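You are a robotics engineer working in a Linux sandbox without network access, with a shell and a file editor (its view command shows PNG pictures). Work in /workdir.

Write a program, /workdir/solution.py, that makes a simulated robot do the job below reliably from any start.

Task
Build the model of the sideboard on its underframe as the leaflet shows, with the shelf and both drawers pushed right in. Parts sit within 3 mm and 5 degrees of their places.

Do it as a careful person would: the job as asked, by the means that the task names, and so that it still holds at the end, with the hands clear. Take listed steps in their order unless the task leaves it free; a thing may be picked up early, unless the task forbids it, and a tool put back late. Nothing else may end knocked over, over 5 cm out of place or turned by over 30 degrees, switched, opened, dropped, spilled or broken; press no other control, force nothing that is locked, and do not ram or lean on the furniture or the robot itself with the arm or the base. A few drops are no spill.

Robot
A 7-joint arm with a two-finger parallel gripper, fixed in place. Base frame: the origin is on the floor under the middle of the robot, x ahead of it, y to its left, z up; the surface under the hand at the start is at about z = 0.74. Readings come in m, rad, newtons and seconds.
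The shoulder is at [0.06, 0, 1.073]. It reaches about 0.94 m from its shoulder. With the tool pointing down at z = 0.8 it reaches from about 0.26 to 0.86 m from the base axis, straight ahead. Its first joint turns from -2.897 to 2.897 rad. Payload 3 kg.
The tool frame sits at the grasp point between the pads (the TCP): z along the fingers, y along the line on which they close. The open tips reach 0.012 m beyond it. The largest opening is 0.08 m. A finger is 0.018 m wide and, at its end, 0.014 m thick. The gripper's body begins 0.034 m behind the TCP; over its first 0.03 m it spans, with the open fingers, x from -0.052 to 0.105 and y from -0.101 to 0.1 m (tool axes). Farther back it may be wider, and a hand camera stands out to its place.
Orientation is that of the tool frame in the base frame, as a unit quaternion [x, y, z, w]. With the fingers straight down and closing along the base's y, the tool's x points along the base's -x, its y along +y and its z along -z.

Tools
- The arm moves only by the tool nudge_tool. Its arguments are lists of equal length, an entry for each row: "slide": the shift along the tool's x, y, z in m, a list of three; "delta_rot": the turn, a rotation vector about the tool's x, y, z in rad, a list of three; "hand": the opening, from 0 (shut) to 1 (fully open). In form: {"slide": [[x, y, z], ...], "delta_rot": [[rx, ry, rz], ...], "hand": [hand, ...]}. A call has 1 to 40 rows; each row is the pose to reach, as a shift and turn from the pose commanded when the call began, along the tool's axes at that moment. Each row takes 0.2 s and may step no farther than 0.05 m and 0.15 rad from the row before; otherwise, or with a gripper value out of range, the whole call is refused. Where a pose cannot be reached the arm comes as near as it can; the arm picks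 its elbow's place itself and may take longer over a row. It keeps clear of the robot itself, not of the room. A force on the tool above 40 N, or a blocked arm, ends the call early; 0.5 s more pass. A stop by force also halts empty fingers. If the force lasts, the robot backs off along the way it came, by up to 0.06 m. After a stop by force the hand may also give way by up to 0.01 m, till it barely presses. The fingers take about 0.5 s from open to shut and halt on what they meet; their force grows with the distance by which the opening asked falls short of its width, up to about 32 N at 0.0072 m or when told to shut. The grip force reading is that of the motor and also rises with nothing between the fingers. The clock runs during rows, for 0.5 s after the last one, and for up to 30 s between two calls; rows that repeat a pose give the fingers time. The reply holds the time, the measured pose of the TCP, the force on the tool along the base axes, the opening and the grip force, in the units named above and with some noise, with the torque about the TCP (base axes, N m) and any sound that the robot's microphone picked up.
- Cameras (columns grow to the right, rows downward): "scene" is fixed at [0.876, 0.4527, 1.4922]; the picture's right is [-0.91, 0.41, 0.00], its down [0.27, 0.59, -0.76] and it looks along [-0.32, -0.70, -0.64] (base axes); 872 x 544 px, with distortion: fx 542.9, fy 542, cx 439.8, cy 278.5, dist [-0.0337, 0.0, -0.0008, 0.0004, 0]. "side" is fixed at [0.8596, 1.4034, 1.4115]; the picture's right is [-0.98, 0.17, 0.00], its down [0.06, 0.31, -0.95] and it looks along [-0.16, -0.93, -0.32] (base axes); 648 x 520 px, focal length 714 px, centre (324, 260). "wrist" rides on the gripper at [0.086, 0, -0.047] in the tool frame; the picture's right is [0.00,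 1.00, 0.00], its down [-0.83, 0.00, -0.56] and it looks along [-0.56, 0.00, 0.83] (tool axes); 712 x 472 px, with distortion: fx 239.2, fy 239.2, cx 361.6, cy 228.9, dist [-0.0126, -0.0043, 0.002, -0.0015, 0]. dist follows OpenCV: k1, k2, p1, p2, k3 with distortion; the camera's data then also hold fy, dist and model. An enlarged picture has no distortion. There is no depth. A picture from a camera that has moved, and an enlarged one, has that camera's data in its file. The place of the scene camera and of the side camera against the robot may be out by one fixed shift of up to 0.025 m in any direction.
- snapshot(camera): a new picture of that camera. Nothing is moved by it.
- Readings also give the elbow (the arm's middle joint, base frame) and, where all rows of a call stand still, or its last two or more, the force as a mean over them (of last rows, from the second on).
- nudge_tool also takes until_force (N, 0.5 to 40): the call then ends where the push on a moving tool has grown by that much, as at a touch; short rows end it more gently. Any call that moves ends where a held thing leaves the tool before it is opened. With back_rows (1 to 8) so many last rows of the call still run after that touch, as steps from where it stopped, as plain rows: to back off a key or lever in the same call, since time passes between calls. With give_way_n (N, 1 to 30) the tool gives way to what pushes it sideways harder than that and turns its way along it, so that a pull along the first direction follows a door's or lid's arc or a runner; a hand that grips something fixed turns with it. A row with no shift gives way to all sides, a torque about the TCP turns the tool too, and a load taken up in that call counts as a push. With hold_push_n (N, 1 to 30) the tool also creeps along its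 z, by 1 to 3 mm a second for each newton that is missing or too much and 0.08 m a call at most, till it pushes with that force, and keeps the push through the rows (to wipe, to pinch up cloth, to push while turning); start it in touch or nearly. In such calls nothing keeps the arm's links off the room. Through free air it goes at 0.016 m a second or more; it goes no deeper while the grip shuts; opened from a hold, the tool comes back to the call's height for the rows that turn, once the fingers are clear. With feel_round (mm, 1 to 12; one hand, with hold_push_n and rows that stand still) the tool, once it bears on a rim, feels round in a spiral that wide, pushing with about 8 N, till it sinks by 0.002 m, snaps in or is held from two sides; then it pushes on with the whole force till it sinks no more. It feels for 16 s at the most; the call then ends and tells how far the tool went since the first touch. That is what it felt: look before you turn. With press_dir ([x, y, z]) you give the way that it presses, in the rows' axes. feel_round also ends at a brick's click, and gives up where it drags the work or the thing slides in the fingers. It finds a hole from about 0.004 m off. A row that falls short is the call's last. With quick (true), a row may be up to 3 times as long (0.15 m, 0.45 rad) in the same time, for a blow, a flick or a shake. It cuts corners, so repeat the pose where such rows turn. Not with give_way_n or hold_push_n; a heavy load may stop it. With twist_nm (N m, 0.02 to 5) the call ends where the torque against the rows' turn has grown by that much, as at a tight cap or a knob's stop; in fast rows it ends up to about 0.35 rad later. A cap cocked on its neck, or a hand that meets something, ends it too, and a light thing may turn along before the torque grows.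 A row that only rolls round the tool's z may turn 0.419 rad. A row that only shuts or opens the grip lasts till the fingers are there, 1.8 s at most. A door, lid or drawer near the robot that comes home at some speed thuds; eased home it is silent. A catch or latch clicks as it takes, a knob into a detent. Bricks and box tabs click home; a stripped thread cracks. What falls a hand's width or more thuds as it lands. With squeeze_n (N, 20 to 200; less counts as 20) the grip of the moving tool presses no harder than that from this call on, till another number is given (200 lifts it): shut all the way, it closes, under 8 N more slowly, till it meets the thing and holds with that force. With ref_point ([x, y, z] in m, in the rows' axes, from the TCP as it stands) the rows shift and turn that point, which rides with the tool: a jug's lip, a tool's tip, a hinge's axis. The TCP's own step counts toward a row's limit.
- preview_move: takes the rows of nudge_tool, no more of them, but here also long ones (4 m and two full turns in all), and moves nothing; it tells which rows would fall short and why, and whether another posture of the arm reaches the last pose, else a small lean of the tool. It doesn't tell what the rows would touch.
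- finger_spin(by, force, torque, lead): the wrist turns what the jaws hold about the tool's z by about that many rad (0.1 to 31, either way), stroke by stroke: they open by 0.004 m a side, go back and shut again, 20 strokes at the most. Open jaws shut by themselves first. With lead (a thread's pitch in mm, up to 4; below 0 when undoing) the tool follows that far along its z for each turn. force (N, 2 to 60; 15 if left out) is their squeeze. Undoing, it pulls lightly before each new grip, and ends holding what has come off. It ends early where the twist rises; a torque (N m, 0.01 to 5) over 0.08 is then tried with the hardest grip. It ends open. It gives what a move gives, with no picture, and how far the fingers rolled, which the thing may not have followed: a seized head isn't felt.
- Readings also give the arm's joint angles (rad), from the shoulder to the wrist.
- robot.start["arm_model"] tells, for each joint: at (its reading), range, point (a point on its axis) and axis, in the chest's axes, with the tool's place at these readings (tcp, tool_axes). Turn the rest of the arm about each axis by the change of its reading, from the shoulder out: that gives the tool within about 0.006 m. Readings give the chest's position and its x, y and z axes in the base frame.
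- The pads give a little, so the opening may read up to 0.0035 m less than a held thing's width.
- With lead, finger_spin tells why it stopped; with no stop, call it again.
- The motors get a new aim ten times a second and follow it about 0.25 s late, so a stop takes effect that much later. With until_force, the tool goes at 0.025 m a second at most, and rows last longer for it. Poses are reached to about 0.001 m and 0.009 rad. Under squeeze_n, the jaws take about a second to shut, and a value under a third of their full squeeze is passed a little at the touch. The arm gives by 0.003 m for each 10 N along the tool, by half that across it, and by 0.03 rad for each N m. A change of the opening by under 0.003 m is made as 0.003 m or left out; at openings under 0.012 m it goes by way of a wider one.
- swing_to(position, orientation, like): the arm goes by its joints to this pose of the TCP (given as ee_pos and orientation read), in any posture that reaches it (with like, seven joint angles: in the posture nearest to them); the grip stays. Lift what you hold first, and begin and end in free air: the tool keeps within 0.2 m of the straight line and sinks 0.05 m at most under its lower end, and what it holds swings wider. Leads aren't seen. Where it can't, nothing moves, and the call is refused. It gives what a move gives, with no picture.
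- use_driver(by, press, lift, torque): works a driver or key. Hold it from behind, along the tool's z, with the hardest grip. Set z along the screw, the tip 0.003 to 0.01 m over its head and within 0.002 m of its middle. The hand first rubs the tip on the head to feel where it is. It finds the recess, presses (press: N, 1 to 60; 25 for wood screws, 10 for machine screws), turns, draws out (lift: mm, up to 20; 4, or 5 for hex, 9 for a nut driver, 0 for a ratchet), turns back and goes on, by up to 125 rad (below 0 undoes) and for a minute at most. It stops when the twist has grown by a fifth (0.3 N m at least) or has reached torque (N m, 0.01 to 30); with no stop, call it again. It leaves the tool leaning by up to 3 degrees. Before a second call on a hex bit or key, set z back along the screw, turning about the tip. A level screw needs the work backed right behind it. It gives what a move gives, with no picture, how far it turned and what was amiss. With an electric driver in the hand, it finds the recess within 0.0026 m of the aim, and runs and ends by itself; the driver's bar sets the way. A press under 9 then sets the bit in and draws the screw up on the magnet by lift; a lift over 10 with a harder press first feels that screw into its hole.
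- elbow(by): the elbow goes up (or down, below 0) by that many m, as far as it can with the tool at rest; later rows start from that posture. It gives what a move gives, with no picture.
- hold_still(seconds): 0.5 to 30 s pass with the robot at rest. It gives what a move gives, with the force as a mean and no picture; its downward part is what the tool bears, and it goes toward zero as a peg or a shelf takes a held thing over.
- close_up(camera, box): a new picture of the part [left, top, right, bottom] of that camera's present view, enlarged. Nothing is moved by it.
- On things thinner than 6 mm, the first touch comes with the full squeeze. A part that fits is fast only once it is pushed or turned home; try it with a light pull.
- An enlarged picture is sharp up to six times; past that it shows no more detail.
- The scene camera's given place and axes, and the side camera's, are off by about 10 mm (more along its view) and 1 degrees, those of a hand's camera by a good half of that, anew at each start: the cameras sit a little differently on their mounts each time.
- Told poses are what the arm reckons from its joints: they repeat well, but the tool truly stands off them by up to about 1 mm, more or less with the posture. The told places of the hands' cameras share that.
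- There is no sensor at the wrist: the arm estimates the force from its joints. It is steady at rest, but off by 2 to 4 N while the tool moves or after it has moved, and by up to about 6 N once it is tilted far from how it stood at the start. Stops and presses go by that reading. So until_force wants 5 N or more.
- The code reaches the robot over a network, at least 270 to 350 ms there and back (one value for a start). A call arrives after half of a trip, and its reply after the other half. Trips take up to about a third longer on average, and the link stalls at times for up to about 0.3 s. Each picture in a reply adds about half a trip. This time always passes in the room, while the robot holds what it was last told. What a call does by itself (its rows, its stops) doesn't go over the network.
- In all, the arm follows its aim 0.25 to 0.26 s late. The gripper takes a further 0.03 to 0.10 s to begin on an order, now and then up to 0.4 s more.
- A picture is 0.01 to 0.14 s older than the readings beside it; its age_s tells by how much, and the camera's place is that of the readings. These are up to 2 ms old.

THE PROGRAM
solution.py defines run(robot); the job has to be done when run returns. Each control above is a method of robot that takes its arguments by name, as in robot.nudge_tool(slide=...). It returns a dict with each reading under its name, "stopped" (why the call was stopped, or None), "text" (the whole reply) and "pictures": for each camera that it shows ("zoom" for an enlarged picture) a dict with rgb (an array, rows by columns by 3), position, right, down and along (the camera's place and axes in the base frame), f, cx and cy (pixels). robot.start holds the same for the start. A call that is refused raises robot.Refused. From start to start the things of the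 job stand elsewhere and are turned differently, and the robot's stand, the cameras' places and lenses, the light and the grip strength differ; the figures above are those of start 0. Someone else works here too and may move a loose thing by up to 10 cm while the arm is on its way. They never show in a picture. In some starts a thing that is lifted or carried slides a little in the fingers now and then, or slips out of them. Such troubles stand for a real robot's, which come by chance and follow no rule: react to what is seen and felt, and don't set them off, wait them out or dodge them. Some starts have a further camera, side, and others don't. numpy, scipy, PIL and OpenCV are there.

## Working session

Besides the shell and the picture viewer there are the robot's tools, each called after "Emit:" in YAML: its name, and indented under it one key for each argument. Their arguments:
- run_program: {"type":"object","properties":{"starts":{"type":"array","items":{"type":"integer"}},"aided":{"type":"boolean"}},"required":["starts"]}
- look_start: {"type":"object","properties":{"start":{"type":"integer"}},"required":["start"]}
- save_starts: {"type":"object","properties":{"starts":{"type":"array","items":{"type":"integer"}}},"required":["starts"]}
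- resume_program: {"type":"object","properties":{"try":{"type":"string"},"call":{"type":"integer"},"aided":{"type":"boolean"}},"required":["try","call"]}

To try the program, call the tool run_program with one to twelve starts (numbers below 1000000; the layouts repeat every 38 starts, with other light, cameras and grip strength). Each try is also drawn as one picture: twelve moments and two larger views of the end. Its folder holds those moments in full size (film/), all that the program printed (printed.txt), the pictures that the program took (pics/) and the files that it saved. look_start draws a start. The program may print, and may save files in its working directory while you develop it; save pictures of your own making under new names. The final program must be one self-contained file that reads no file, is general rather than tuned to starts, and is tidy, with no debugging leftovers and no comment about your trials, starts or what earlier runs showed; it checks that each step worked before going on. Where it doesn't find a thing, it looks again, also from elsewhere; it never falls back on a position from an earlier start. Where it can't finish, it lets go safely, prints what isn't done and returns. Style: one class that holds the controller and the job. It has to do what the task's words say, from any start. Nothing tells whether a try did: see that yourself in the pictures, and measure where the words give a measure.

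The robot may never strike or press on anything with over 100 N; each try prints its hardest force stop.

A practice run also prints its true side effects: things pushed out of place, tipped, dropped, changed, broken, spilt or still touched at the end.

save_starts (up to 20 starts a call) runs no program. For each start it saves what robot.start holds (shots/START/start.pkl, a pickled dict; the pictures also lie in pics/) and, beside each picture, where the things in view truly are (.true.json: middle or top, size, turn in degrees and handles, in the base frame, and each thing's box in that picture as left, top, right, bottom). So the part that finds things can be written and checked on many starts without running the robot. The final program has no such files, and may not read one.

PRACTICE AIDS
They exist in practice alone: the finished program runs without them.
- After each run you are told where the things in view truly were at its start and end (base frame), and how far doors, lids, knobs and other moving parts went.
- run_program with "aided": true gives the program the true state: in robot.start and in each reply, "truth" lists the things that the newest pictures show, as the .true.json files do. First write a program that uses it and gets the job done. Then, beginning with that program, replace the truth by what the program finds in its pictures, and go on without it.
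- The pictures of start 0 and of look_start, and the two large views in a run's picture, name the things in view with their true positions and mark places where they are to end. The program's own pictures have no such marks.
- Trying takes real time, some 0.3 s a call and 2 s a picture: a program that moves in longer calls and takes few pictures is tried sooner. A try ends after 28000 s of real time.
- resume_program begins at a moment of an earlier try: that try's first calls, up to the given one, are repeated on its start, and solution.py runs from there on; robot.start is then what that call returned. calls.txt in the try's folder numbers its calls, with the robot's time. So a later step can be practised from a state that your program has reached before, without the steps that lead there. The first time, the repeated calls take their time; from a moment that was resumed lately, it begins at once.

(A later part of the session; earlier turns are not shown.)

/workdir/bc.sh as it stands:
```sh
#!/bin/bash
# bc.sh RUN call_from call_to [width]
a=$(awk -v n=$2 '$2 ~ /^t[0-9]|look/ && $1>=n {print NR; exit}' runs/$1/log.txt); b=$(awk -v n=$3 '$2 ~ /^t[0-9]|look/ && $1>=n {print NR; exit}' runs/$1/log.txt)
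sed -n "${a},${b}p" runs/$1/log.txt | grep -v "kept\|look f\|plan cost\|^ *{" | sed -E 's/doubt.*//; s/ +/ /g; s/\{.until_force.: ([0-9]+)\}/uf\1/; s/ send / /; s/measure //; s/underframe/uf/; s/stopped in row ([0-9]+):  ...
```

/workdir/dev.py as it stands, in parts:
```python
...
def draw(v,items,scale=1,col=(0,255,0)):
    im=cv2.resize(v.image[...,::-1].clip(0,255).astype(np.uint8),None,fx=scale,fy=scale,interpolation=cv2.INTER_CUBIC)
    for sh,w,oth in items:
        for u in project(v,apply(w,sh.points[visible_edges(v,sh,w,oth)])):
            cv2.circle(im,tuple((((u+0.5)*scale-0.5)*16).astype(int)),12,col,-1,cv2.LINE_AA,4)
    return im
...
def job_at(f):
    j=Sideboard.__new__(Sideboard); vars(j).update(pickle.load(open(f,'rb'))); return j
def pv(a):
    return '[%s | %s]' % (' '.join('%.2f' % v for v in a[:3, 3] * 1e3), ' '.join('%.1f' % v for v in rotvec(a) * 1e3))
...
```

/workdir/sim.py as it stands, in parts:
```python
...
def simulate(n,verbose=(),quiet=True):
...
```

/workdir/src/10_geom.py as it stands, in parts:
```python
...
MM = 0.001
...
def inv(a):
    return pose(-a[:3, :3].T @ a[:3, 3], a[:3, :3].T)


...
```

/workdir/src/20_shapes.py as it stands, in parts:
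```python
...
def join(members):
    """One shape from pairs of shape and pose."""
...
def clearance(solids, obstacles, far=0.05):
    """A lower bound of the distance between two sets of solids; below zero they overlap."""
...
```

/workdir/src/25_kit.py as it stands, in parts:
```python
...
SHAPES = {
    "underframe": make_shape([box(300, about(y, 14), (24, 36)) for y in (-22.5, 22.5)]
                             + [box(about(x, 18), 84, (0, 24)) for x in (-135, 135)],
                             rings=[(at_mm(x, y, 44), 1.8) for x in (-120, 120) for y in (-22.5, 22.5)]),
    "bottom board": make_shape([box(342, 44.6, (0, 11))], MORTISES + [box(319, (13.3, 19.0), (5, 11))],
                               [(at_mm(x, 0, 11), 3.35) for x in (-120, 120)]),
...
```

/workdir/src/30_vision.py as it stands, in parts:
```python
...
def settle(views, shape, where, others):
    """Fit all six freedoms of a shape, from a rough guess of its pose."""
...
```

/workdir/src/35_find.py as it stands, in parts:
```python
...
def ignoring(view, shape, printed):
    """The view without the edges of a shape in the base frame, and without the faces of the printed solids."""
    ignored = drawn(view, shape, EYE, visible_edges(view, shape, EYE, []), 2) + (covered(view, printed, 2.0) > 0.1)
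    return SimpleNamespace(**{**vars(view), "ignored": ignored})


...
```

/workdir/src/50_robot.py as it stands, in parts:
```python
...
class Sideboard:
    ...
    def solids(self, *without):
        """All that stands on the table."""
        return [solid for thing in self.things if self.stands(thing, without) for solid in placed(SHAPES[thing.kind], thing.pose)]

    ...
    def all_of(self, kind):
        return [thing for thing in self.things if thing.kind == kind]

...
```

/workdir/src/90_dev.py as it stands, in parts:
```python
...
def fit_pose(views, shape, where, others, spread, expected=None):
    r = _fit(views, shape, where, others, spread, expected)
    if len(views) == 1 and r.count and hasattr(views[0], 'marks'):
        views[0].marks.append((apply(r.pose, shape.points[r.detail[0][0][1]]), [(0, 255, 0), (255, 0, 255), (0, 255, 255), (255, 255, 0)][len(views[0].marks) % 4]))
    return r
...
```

```bash
cd /workdir; ./bc.sh 031_start7 131 150 230 | cut -c1-230; grep -n "0, 2\] > -0.4\|0, 2\]" old/src_031/*.py old/src_032/*.py | cut -c1-220
```

```text
 131 n5 err [0.09 -0.02 0.01 | 1.8 3.2 -2.6] F[-0.65, 2.63, -0.67] w60.1 
 hold sup 0.90 w830 d(tool) [-0.24 -0.06 0.76 | -0.7 -5.1 -0.0] 
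 locate upright rack sup 0.94 n169 d [1.43 -0.37 0.17 | 1.5 0.8 1.7]
 133 n1 err [-0.24 -0.45 0.20 | 1.6 -2.7 -1.2] F[0.0, 3.1, -0.8] w60.1 
 134 n3 uf9 err [0.16 -0.05 -0.20 | 2.4 -2.7 -3.0] F[0.3, 2.1, 0.6] w60.1 
 135 n2 err [0.26 -0.15 0.30 | 2.4 -2.7 -3.0] F[0.2, 2.1, 0.6] w60.1 
 136 n4 err [-0.44 0.25 -0.50 | 2.4 -2.7 -3.0] F[0.7, 1.6, 1.0] w60.1 
 TAP grooved upright rim 22.0 at 0.0 0.0 left -3.3
 137 n11 uf8 err [0.06 -0.25 0.00 | 2.4 -2.7 -3.0] F[-0.7, 1.0, -0.1] w60.1 
 LEFT 0.2
 138 n1 err [0.26 0.25 -0.50 | -3.8 5.6 -3.5] F[-0.8, 0.87, -0.81] w71.0 
 139 n6 err [0.56 -0.25 -0.20 | -3.8 5.6 -3.5] F[1.3, 3.1, -1.4] w71.0 
MOUNT grooved upright effort 0.86 polar [ 0.77 0.58 0.83 0.76 -0. 0. ]
 140 n2 err [0.31 -0.08 -0.24 | -3.1 4.6 -2.9] F[1.18, 3.14, -1.32] w16.0 
 swivel [ 1.77 0.78 -0.88 1.8 2.82 -0.47 -1.67] [ 1.72 0.75 -0.79 1.81 2.67 -0.49 -1.54] [0.24 0.04 0.48 | 3.8 3.8 -0.2] 
 142 n17 err [-9.22 -1.27 4.46 | 288.3 -502.6 -1068.5] F[1.3, 2.5, -0.7] w16.0 MISS
 143 n15 err [-9.22 -2.57 2.26 | 268.8 -484.0 -1009.9] F[1.2, 1.4, 0.2] w16.0 MISS
 144 n14 err [-9.02 -4.37 2.16 | 248.3 -461.4 -951.2] F[1.4, 1.0, 0.4] w16.0 MISS
 145 n14 err [-9.32 -5.07 -0.54 | 234.1 -442.7 -897.2] F[0.2, 2.1, 0.7] w16.0 MISS
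 146 n13 err [-10.02 -6.87 -2.24 | 224.4 -416.3 -835.2] F[1.5, 2.2, 0.3] w16.0 MISS
 locate upright rack sup 0.79 n956 d [-0.42 0.08 0.28 | 0.0 -3.0 -1.9]
 grooved upright sup 0.74 n170 d [0.60 0.41 -0.02 | 1.7 -6.5 -8.8] 
 148 n8 err [-8.45 -7.17 18.37 | 212.7 -395.3 -759.7] F[1.0, 0.0, 0.1] w16.0 MISS
 149 n18 uf9 err [-8.35 -7.47 56.47 | 199.5 -350.4 -671.1] F[1.9, 1.5, 1.4] w16.0 MISS
 150 n4 err [-0.70 -0.60 -43.10 | 0.0 0.0 0.0] F[1.4, 1.1, -0.4] w16.0 MISS
old/src_031/35_find.py:89:    mixed = (s[0, 0] + s[2, 2] - s[0, 2] - s[2, 0]) / 4
old/src_032/35_find.py:89:    mixed = (s[0, 0] + s[2, 2] - s[0, 2] - s[2, 0]) / 4
```

```bash
cd /workdir; ls -lt x | head -30; grep -l "0, 2\] > -0.4" x/*.py /tmp/*.py 2>/dev/null; sed -n '/def set_down/,/def spare_grip/p' old/src_031/*.py | cut -c1-200
```

```text
total 172
-rw-r--r-- 1 agent agent  1604 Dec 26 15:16 slots.py
-rw-r--r-- 1 agent agent  1638 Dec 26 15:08 stand2.py
-rw-r--r-- 1 agent agent  2228 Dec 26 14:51 stand.py
-rw-r--r-- 1 agent agent   720 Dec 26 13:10 plan2.py
-rw-r--r-- 1 agent agent  2302 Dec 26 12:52 sk_all.py
-rw-r--r-- 1 agent agent   808 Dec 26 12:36 sk_show.py
-rw-r--r-- 1 agent agent  1060 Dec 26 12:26 ex.py
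-rw-r--r-- 1 agent agent  1069 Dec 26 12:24 sk.py
-rw-r--r-- 1 agent agent  2559 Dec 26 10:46 drops.py
-rw-r--r-- 1 agent agent   976 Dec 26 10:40 e_i.py
-rw-r--r-- 1 agent agent   796 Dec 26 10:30 e_h.py
-rw-r--r-- 1 agent agent  6767 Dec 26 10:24 e_g.py
-rw-r--r-- 1 agent agent  4991 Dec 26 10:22 e_d.py
-rw-r--r-- 1 agent agent   768 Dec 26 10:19 t_hold.py
-rw-r--r-- 1 agent agent   645 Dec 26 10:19 e_c.py
-rw-r--r-- 1 agent agent  1492 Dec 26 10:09 plan.py
-rw-r--r-- 1 agent agent   585 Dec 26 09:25 why.py
-rw-r--r-- 1 agent agent  1129 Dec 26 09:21 d16.py
-rw-r--r-- 1 agent agent  1129 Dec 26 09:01 a1.py
-rw-r--r-- 1 agent agent   561 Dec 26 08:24 ov.py
-rw-r--r-- 1 agent agent   366 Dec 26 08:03 eff.py
-rw-r--r-- 1 agent agent  4517 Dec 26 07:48 e_b.py
-rw-r--r-- 1 agent agent   952 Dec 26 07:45 m4.py
-rw-r--r-- 1 agent agent   808 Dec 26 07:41 m3.py
-rw-r--r-- 1 agent agent 14040 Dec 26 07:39 e_a.py
-rw-r--r-- 1 agent agent  1504 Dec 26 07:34 m2.py
-rw-r--r-- 1 agent agent   531 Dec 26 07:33 m1.py
-rw-r--r-- 1 agent agent  1549 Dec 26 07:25 p4.py
-rw-r--r-- 1 agent agent  1816 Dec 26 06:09 p3.py
    def set_down(self):
        """Put the part in the hand away: a plate into a rack where the hand can, anything else on the table."""
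        part, slot = self.held, self.free_slot()
        part.handled = True
        if slot and self.lower(*slot, (10.5 if slot[0] is self.model else 22,), (0, 0, 0)):
            part.pose, part.base = part.base.pose @ part.seat, None if part.base is self.model else part.base
            return
        rest = min(lying(part.kind), key=lambda rest: self.carrying(rest)[2, 2])

        def tool_on(spot):
            tool = self.carrying(spot @ rest)
            lowest = filling([(tool, hand_boxes(WIDEST))], 1)[:, 2].min()
            return shifted(tool, UP * (0.3 * MM + max(0, spot[2, 3] - lowest)))

        spot = self.free_spot([(rest, SHAPES[part.kind].hull[None])], [tool_on(EYE), next_grip(part.kind)], *[part.home] * ("board" in part.kind))
        self.travel(within_reach(shifted(tool_on(spot), UP * 0.04)), tool_on(spot))
        self.measure_hold(self.look())
        self.line(shifted(tool_on(spot), UP * 0.012))
        if not self.line(tool_on(spot), 3 * MM, free=False, until_force=7) and self.aim[2, 3] > tool_on(spot)[2, 3] + 4 * MM:
            self.line(tool_on(spot), 3 * MM, free=False, until_force=12)
        self.let_go()
        part.pose = spot @ rest

    def spare_grip(self, part, where):
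```

```bash
cd /workdir; cat > x/from_ck.py <<'EOF'
# dry run from a checkpoint: from_ck.py file steps-verbose
exec(open('sim.py').read().split("if __name__")[0])
j0=job_at(sys.argv[1]); layout=lambda n:j0
for t in j0.things: t.faint=False
simulate(0,[int(a) for a in sys.argv[2:]],quiet=False)
EOF
python3 x/from_ck.py runs/032_start38/ck0677.pkl 16 2>&1 | grep -v "TAP\|SLIDE" | cut -c1-170 | head -70
```

```text
16 T>take 16 polar [-0.28  0.65  0.84  0.7  -0.23  0.27] q [-0.99  1.21  1.18  1.44 -1.18  1.6  -0.11]
16 take 4 polar [-0.28  0.65  0.8   0.7  -0.23  0.27] q [-0.97  1.27  1.13  1.42 -1.22  1.55 -0.1 ]
16 reach_down 8 polar [-0.28  0.65  0.77  0.7  -0.23  0.27] q [-0.95  1.31  1.1   1.41 -1.25  1.52 -0.1 ]
16 take 1 polar [-0.28  0.65  0.77  0.7  -0.23  0.27] q [-0.95  1.31  1.1   1.41 -1.25  1.52 -0.1 ]
16 take 6 polar [-0.28  0.65  0.82  0.7  -0.23  0.27] q [-0.98  1.24  1.16  1.43 -1.2   1.58 -0.11]
   swivel [-0.82  1.    0.82  1.46 -0.88  1.37 -0.2 ]
16 T>set_down 14 polar [ 0.01  0.56  0.81  1.17 -0.32  0.14] q [-0.79  0.85  0.96  1.96 -1.11  1.18 -0.39]
16 set_down 3 polar [ 0.01  0.56  0.79  1.17 -0.32  0.14] q [-0.76  0.9   0.92  1.94 -1.16  1.16 -0.37]
16 set_down 4 polar [ 0.01  0.56  0.78  1.17 -0.32  0.14] q [-0.75  0.91  0.9   1.94 -1.17  1.15 -0.36]
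16 set_down 5 polar [ 0.01  0.56  0.77  1.17 -0.32  0.14] q [-0.74  0.92  0.9   1.93 -1.17  1.15 -0.36]
16 let_go 1 polar [ 0.01  0.56  0.77  1.17 -0.32  0.14] q [-0.74  0.92  0.9   1.93 -1.17  1.15 -0.36]
16 let_go 6 polar [ 0.01  0.56  0.84  1.17 -0.32  0.14] q [-0.82  0.8   1.01  1.97 -1.06  1.21 -0.42]
   swivel [-0.56  0.59  0.68  2.   -0.82  1.02 -0.54]
   swivel [-0.22  0.49  0.31  2.02 -0.59  0.91 -0.67]
   swivel [ 0.15  0.47 -0.07  2.04 -0.38  0.84 -0.81]
16 T>take 8 polar [ 0.02  0.53  0.87  0.41 -0.27 -0.14] q [ 0.3   0.27 -0.25  2.37 -0.51  0.43  0.08]
   swivel [ 0.57  0.29 -0.51  2.38 -0.34  0.4  -0.04]
16 T>take 10 polar [ 0.04  0.49  0.85 -0.43 -0.2  -0.44] q [ 0.98  0.42 -0.94  2.66 -0.4  -0.22  0.97]
16 take 4 polar [ 0.04  0.49  0.8  -0.43 -0.2  -0.44] q [ 0.86  0.59 -0.8   2.61 -0.39 -0.35  1.03]
16 reach_down 7 polar [ 0.04  0.49  0.78 -0.43 -0.2  -0.44] q [ 0.83  0.67 -0.75  2.58 -0.37 -0.4   1.05]
16 take 1 polar [ 0.04  0.49  0.78 -0.43 -0.2  -0.44] q [ 0.83  0.67 -0.75  2.58 -0.37 -0.4   1.05]
16 take 6 polar [ 0.04  0.49  0.83 -0.43 -0.2  -0.44] q [ 0.92  0.49 -0.87  2.64 -0.4  -0.28  0.99]
   swivel [ 1.    0.59 -1.05  2.56 -0.94 -0.33  1.52]
16 T>sight 23 polar [-0.65  0.34  0.82 -0.07 -0.04 -0.48] q [ 0.6  -0.92 -1.8   2.91 -2.27  0.73  1.49]
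16 slide_in 5 polar [-0.65  0.36  0.82 -0.07 -0.03 -0.48] q [ 0.65 -0.93 -1.81  2.86 -2.23  0.74  1.47]
16 slide_in 2 polar [-0.65  0.36  0.82 -0.07 -0.03 -0.48] q [ 0.67 -0.94 -1.81  2.85 -2.23  0.74  1.47]
16 gets_to 4 polar [-0.66  0.37  0.82 -0.07 -0.03 -0.48] q [ 0.69 -0.94 -1.82  2.83 -2.22  0.74  1.46]
16 gets_to 5 polar [-0.66  0.38  0.82 -0.06 -0.03 -0.48] q [ 0.71 -0.95 -1.82  2.81 -2.2   0.74  1.46]
16 slide_in 12 polar [-0.66  0.42  0.82 -0.06 -0.03 -0.48] q [ 0.83 -0.98 -1.85  2.69 -2.14  0.75  1.42]
16 let_go 1 polar [-0.66  0.42  0.82 -0.06 -0.03 -0.48] q [ 0.83 -0.98 -1.85  2.69 -2.14  0.75  1.42]
16 let_go 4 polar [-0.66  0.39  0.85 -0.06 -0.03 -0.48] q [ 0.69 -0.92 -1.73  2.79 -2.08  0.72  1.4 ]
16 T>push_home 6 polar [-0.66  0.37  0.81 -0.07 -0.04 -0.57] q [ 0.71 -0.97 -1.89  2.84 -2.43  0.76  1.58]
16 push_home 2 polar [-0.66  0.38  0.81 -0.06 -0.04 -0.57] q [ 0.73 -0.98 -1.89  2.81 -2.41  0.76  1.58]
16 push_home 10 polar [-0.66  0.4   0.81 -0.06 -0.04 -0.57] q [ 0.79 -1.   -1.9   2.76 -2.38  0.76  1.56]
16 push_home 4 polar [-0.66  0.4   0.81 -0.06 -0.03 -0.57] q [ 0.8  -1.   -1.9   2.74 -2.37  0.76  1.55]
16 push_home 4 polar [-0.66  0.41  0.81 -0.06 -0.03 -0.57] q [ 0.82 -1.01 -1.91  2.72 -2.36  0.76  1.55]
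16 push_home 4 polar [-0.66  0.42  0.81 -0.06 -0.03 -0.57] q [ 0.84 -1.01 -1.91  2.7  -2.35  0.76  1.54]
16 push_home 3 polar [-0.66  0.41  0.81 -0.06 -0.03 -0.57] q [ 0.82 -1.01 -1.91  2.72 -2.36  0.76  1.54]
16 push_home 3 polar [-0.66  0.39  0.81 -0.06 -0.04 -0.57] q [ 0.77 -0.99 -1.9   2.78 -2.39  0.76  1.57]
16 T>view_model 12 polar [-0.67  0.47  0.93 -0.05 -0.    0.  ] q [ 0.92 -0.78 -1.57  2.4  -0.97  1.03  0.72]
STEP 16 lower drawer
MOUNT drawer effort 16.16 polar [-0.2   0.59  0.78 -0.95 -0.4  -0.29]
NOTE near effort 0.06 [-18.00 38.00 33.00 | 3093.9 -0.0 545.5] [-0.28  0.65  0.77  0.7  -0.23  0.27]
     plan cost 3.1 0 0
NOTE down lies [ 0.01  0.56  0.77  1.17 -0.32  0.14] effort 0.04 then 0.08 [-283.43 -97.28 -0.63 | 3.4 0.1 329.4]
     plan cost 2.1 0 0
     swivel [-0.82  1.    0.82  1.46 -0.88  1.37 -0.2 ] [-0.82  1.    0.82  1.46 -0.88  1.37 -0.2 ] [0.00 -0.00 0.00 | -0.0 0.0 0.0] 
MOUNT drawer effort 0.08 polar [ 0.04  0.49  0.78 -0.43 -0.2  -0.44]
     plan cost 4.4 0 0
     swivel [-0.56  0.59  0.68  2.   -0.82  1.02 -0.54] [-0.56  0.59  0.68  2.   -0.82  1.02 -0.54] [-0.00 0.00 0.00 | -0.0 0.0 0.0] 
     swivel [-0.22  0.49  0.31  2.02 -0.59  0.91 -0.67] [-0.22  0.49  0.31  2.02 -0.59  0.91 -0.67] [0.00 0.00 0.00 | 0.0 0.0 0.0] 
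     swivel [ 0.15  0.47 -0.07  2.04 -0.38  0.84 -0.81] [ 0.15  0.47 -0.07  2.04 -0.38  0.84 -0.81] [0.00 0.00 0.00 | 0.0 0.0 0.0] 
     swivel [ 0.57  0.29 -0.51  2.38 -0.34  0.4  -0.04] [ 0.57  0.29 -0.51  2.38 -0.34  0.4  -0.04] [0.00 0.00 0.00 | 0.0 0.0 0.0] 
     plan cost 185.4 0 0
     plan cost 64.7 0.11 0
     swivel [ 1.    0.59 -1.05  2.56 -0.94 -0.33  1.52] [ 1.    0.59 -1.05  2.56 -0.94 -0.33  1.52] [0.00 -0.00 0.00 | 0.0 0.0 0.0] 
     way 26.0
     plan cost 7.5 0 0
     plan cost 7.1 0 0
     WAY 1.00 [-0.00 0.00 0.00 | 0.0 0.0 0.0]
STEP 17 upper drawer
MOUNT drawer effort 22.73 polar [-1.01  0.53  0.78 -0.28 -0.04 -0.14]
NOTE near effort 0.04 [0.00 25.00 33.00 | 2031.6 -2031.6 358.2] [-1.04  0.59  0.77 -0.25  0.08  0.34]
     plan cost 5.1 0 0
NOTE down lies [-0.01  0.54  0.77 -0.38  0.13  0.32] effort 0.01 then 0.08 [-283.43 -97.28 -0.63 | 3.4 0.1 329.4]
     plan cost 6.8 0 0
     swivel [ 0.65 -0.29 -1.49  2.61 -0.24  0.91  0.48] [ 0.65 -0.29 -1.49  2.61 -0.24  0.91  0.48] [0.00 0.00 0.00 | -0.0 0.0 0.0] 
     swivel [ 0.38 -0.09 -1.19  2.62  0.02  0.89  0.27] [ 0.38 -0.09 -1.19  2.62  0.02  0.89  0.27] [0.00 0.00 0.00 | -0.0 0.0 0.0] 
     swivel [-0.02 -0.05 -0.77  2.62  0.08  0.89  0.23] [-0.02 -0.05 -0.77  2.62  0.08  0.89  0.23] [0.00 0.00 0.00 | -0.0 -0.0 -0.0] 
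MOUNT drawer effort 0.01 polar [ 0.04  0.49  0.78 -0.43 -0.16 -0.35]
```

```bash
cd /workdir; ls runs/032_start36/seek*; sed -n '/def ignoring/,/^def [a-z_]*(.*$/p' src/35_find.py src/30_vision.py | head -30; grep -n "def settle" -A16 src/35_find.py src/30_vision.py | cut -c1-200; cat > /tmp/t36.py <<'EOF'
exec(open('/workdir/dev.py').read())
j=job_at('runs/032_start36/ck0489.pkl')
f=sorted(glob.glob('runs/032_start36/seek*.pkl'))[-2]
views,things,k,likely,table=pickle.load(open(f,'rb'))
j.things=things; j.model=j.all_of('underframe')[0]; base=things[k]; j.held=None
print(f,len(views),[pv(inv(j.model.pose)@w) for w in likely], pv(inv(j.model.pose)@base.pose))
shape=SHAPES[base.kind]; others=j.solids(base)
known = join([(SHAPES[t.kind], t.pose) for t in j.things if t is not base])
printed = j.solids(base, *(t for t in j.things if t.kind != "leaflet"))
for vs in (views,[ignoring(v,known,printed) for v in views]):
    for w in likely:
        r=settle(vs,shape,w,others); print(r.support,r.worth,r.count,pv(inv(j.model.pose)@r.pose),clearance([(r.pose, shape.hull.mean(0) + np.zeros((1, 2, 3)))], others))
EOF
python3 /tmp/t36.py; ./bc.sh 032_start36 483 492 200
```

```text
runs/032_start36/seek0034.pkl
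runs/032_start36/seek0196.pkl
runs/032_start36/seek0207.pkl
runs/032_start36/seek0338.pkl
runs/032_start36/seek0497.pkl
runs/032_start36/seek0503.pkl
def ignoring(view, shape, printed):
    """The view without the edges of a shape in the base frame, and without the faces of the printed solids."""
    ignored = drawn(view, shape, EYE, visible_edges(view, shape, EYE, []), 2) + (covered(view, printed, 2.0) > 0.1)
    return SimpleNamespace(**{**vars(view), "ignored": ignored})


def top_view(view, grid):
src/30_vision.py:167:def settle(views, shape, where, others):
src/30_vision.py-168-    """Fit all six freedoms of a shape, from a rough guess of its pose."""
src/30_vision.py-169-    middle = pose(shape.points.mean(0))
src/30_vision.py-170-    shape, where = join([(shape, inv(middle))]), where @ middle
src/30_vision.py-171-    ranges = np.r_[1, 1, 1, 1 / np.array([norm(np.delete(shape.points, k, 1)).max() for k in range(3)])]
src/30_vision.py-172-    for way in (9 * MM, 5 * MM, 3 * MM):
src/30_vision.py-173-        for freedoms in ((0, 0, 1, 1, 1, 0), (1, 1, 0, 0, 0, 1)):
src/30_vision.py-174-            where = search_pose(views, shape, where, others, way * ranges * freedoms, 5)
src/30_vision.py-175-    for _ in range(2):
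src/30_vision.py-176-        fit = fit_pose(views, shape, where, others, 2 * MM * ranges)
src/30_vision.py-177-        where = fit.pose
src/30_vision.py-178-    fit.pose = where @ inv(middle)
src/30_vision.py-179-    return fit
src/30_vision.py-180-
runs/032_start36/seek0497.pkl 3 ['[0.00 -22.50 133.00 | 0.0 0.0 3141.6]'] [0.36 -21.96 168.39 | 2.6 -4.2 3139.7]
0.8712343025681986 3343.166666666667 1286 [-0.00 -22.88 132.67 | -1.6 40.8 3141.3] -0.003492132534824529
0.8821674661952897 1124.1666666666667 354 [0.38 -21.90 132.95 | -5.4 44.2 -3140.3] -0.0030985202490954543
 483 n4 err [0.34 0.25 0.39 | 0.8 0.9 -2.2] F[1.6, 0.9, -0.7] w43.9 [-0.33 -22.25 140.89 | 0.9 1.6 3139.4] 
 TAP top board rim 10.5 at 0.0 0.0 left -2.5
 484 n3 uf8 err [0.54 0.25 0.39 | 3.2 -2.2 -2.2] F[1.4, 0.2, 0.0] w43.9 [-0.44 -22.01 138.49 | 5.8 -2.3 3139.4] 
 hold sup 0.93 w992 d(tool) [0.32 -0.06 -0.19 | 0.0 -20.4 0.8] 
 LEFT 4.8
 486 n4 err [0.24 0.25 0.16 | -2.4 -1.6 -3.8] F[2.8, 1.1, -1.9] w43.9 [-0.40 -22.25 159.06 | 28.9 -3.4 3136.9] 
 487 n8 err [0.47 -0.04 0.11 | -0.7 -2.7 5.4] F[0.86, 0.99, -0.75] w43.9 [-0.07 -94.48 171.61 | 0.0 4.4 -3136.1] 
 hold sup 0.96 w1241 d(tool) [-0.08 0.07 0.10 | -0.0 -2.9 -0.9] 
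 locate uf sup 0.89 n743 d [0.28 0.34 0.07 | 0.5 -1.6 -1.8]
LOST stopped in row 2: the held thing left the tool; the commanded pose is now the measured one
CK 489 lost real 2086
 490 n1 err [0.50 -0.90 -0.20 | 0.0 0.0 1.6] F[0.04, 0.1, -0.3] w51.7 
 491 n5 err [0.30 -0.60 -0.50 | 0.0 0.0 0.0] F[2.4, 0.1, -1.3] w51.7 
 492 n12 err [0.20 -0.53 0.05 | -1.1 -4.3 3.5] F[2.03, 0.58, -0.78] w51.7 
```

```bash
cd /workdir; cat >> /tmp/t36.py <<'EOF'
r=settle(views,shape,likely[0],others)
r0=fit_pose(views,shape,likely[0],others,np.array([2,2,2,10,10,10])*MM); print(r0.support,r0.worth,pv(inv(j.model.pose)@r0.pose))
cv2.imwrite('/tmp/m.png',np.vstack([draw(v,[(shape,r.pose,others)],2)[150:750] for v in views[1:3]]))
EOF
python3 /tmp/t36.py | tail -1; ls runs/032_start36/film | tail -3; ls runs/032_start36/pics | tail -4
```

```text
0.8719051940834465 3329.666666666667 [0.02 -22.82 132.67 | -1.3 32.9 3141.4]
09_840s.png
10_931s.png
11_1063s.png
554_wrist.json
554_wrist.png
557_zoom.json
557_zoom.png
```

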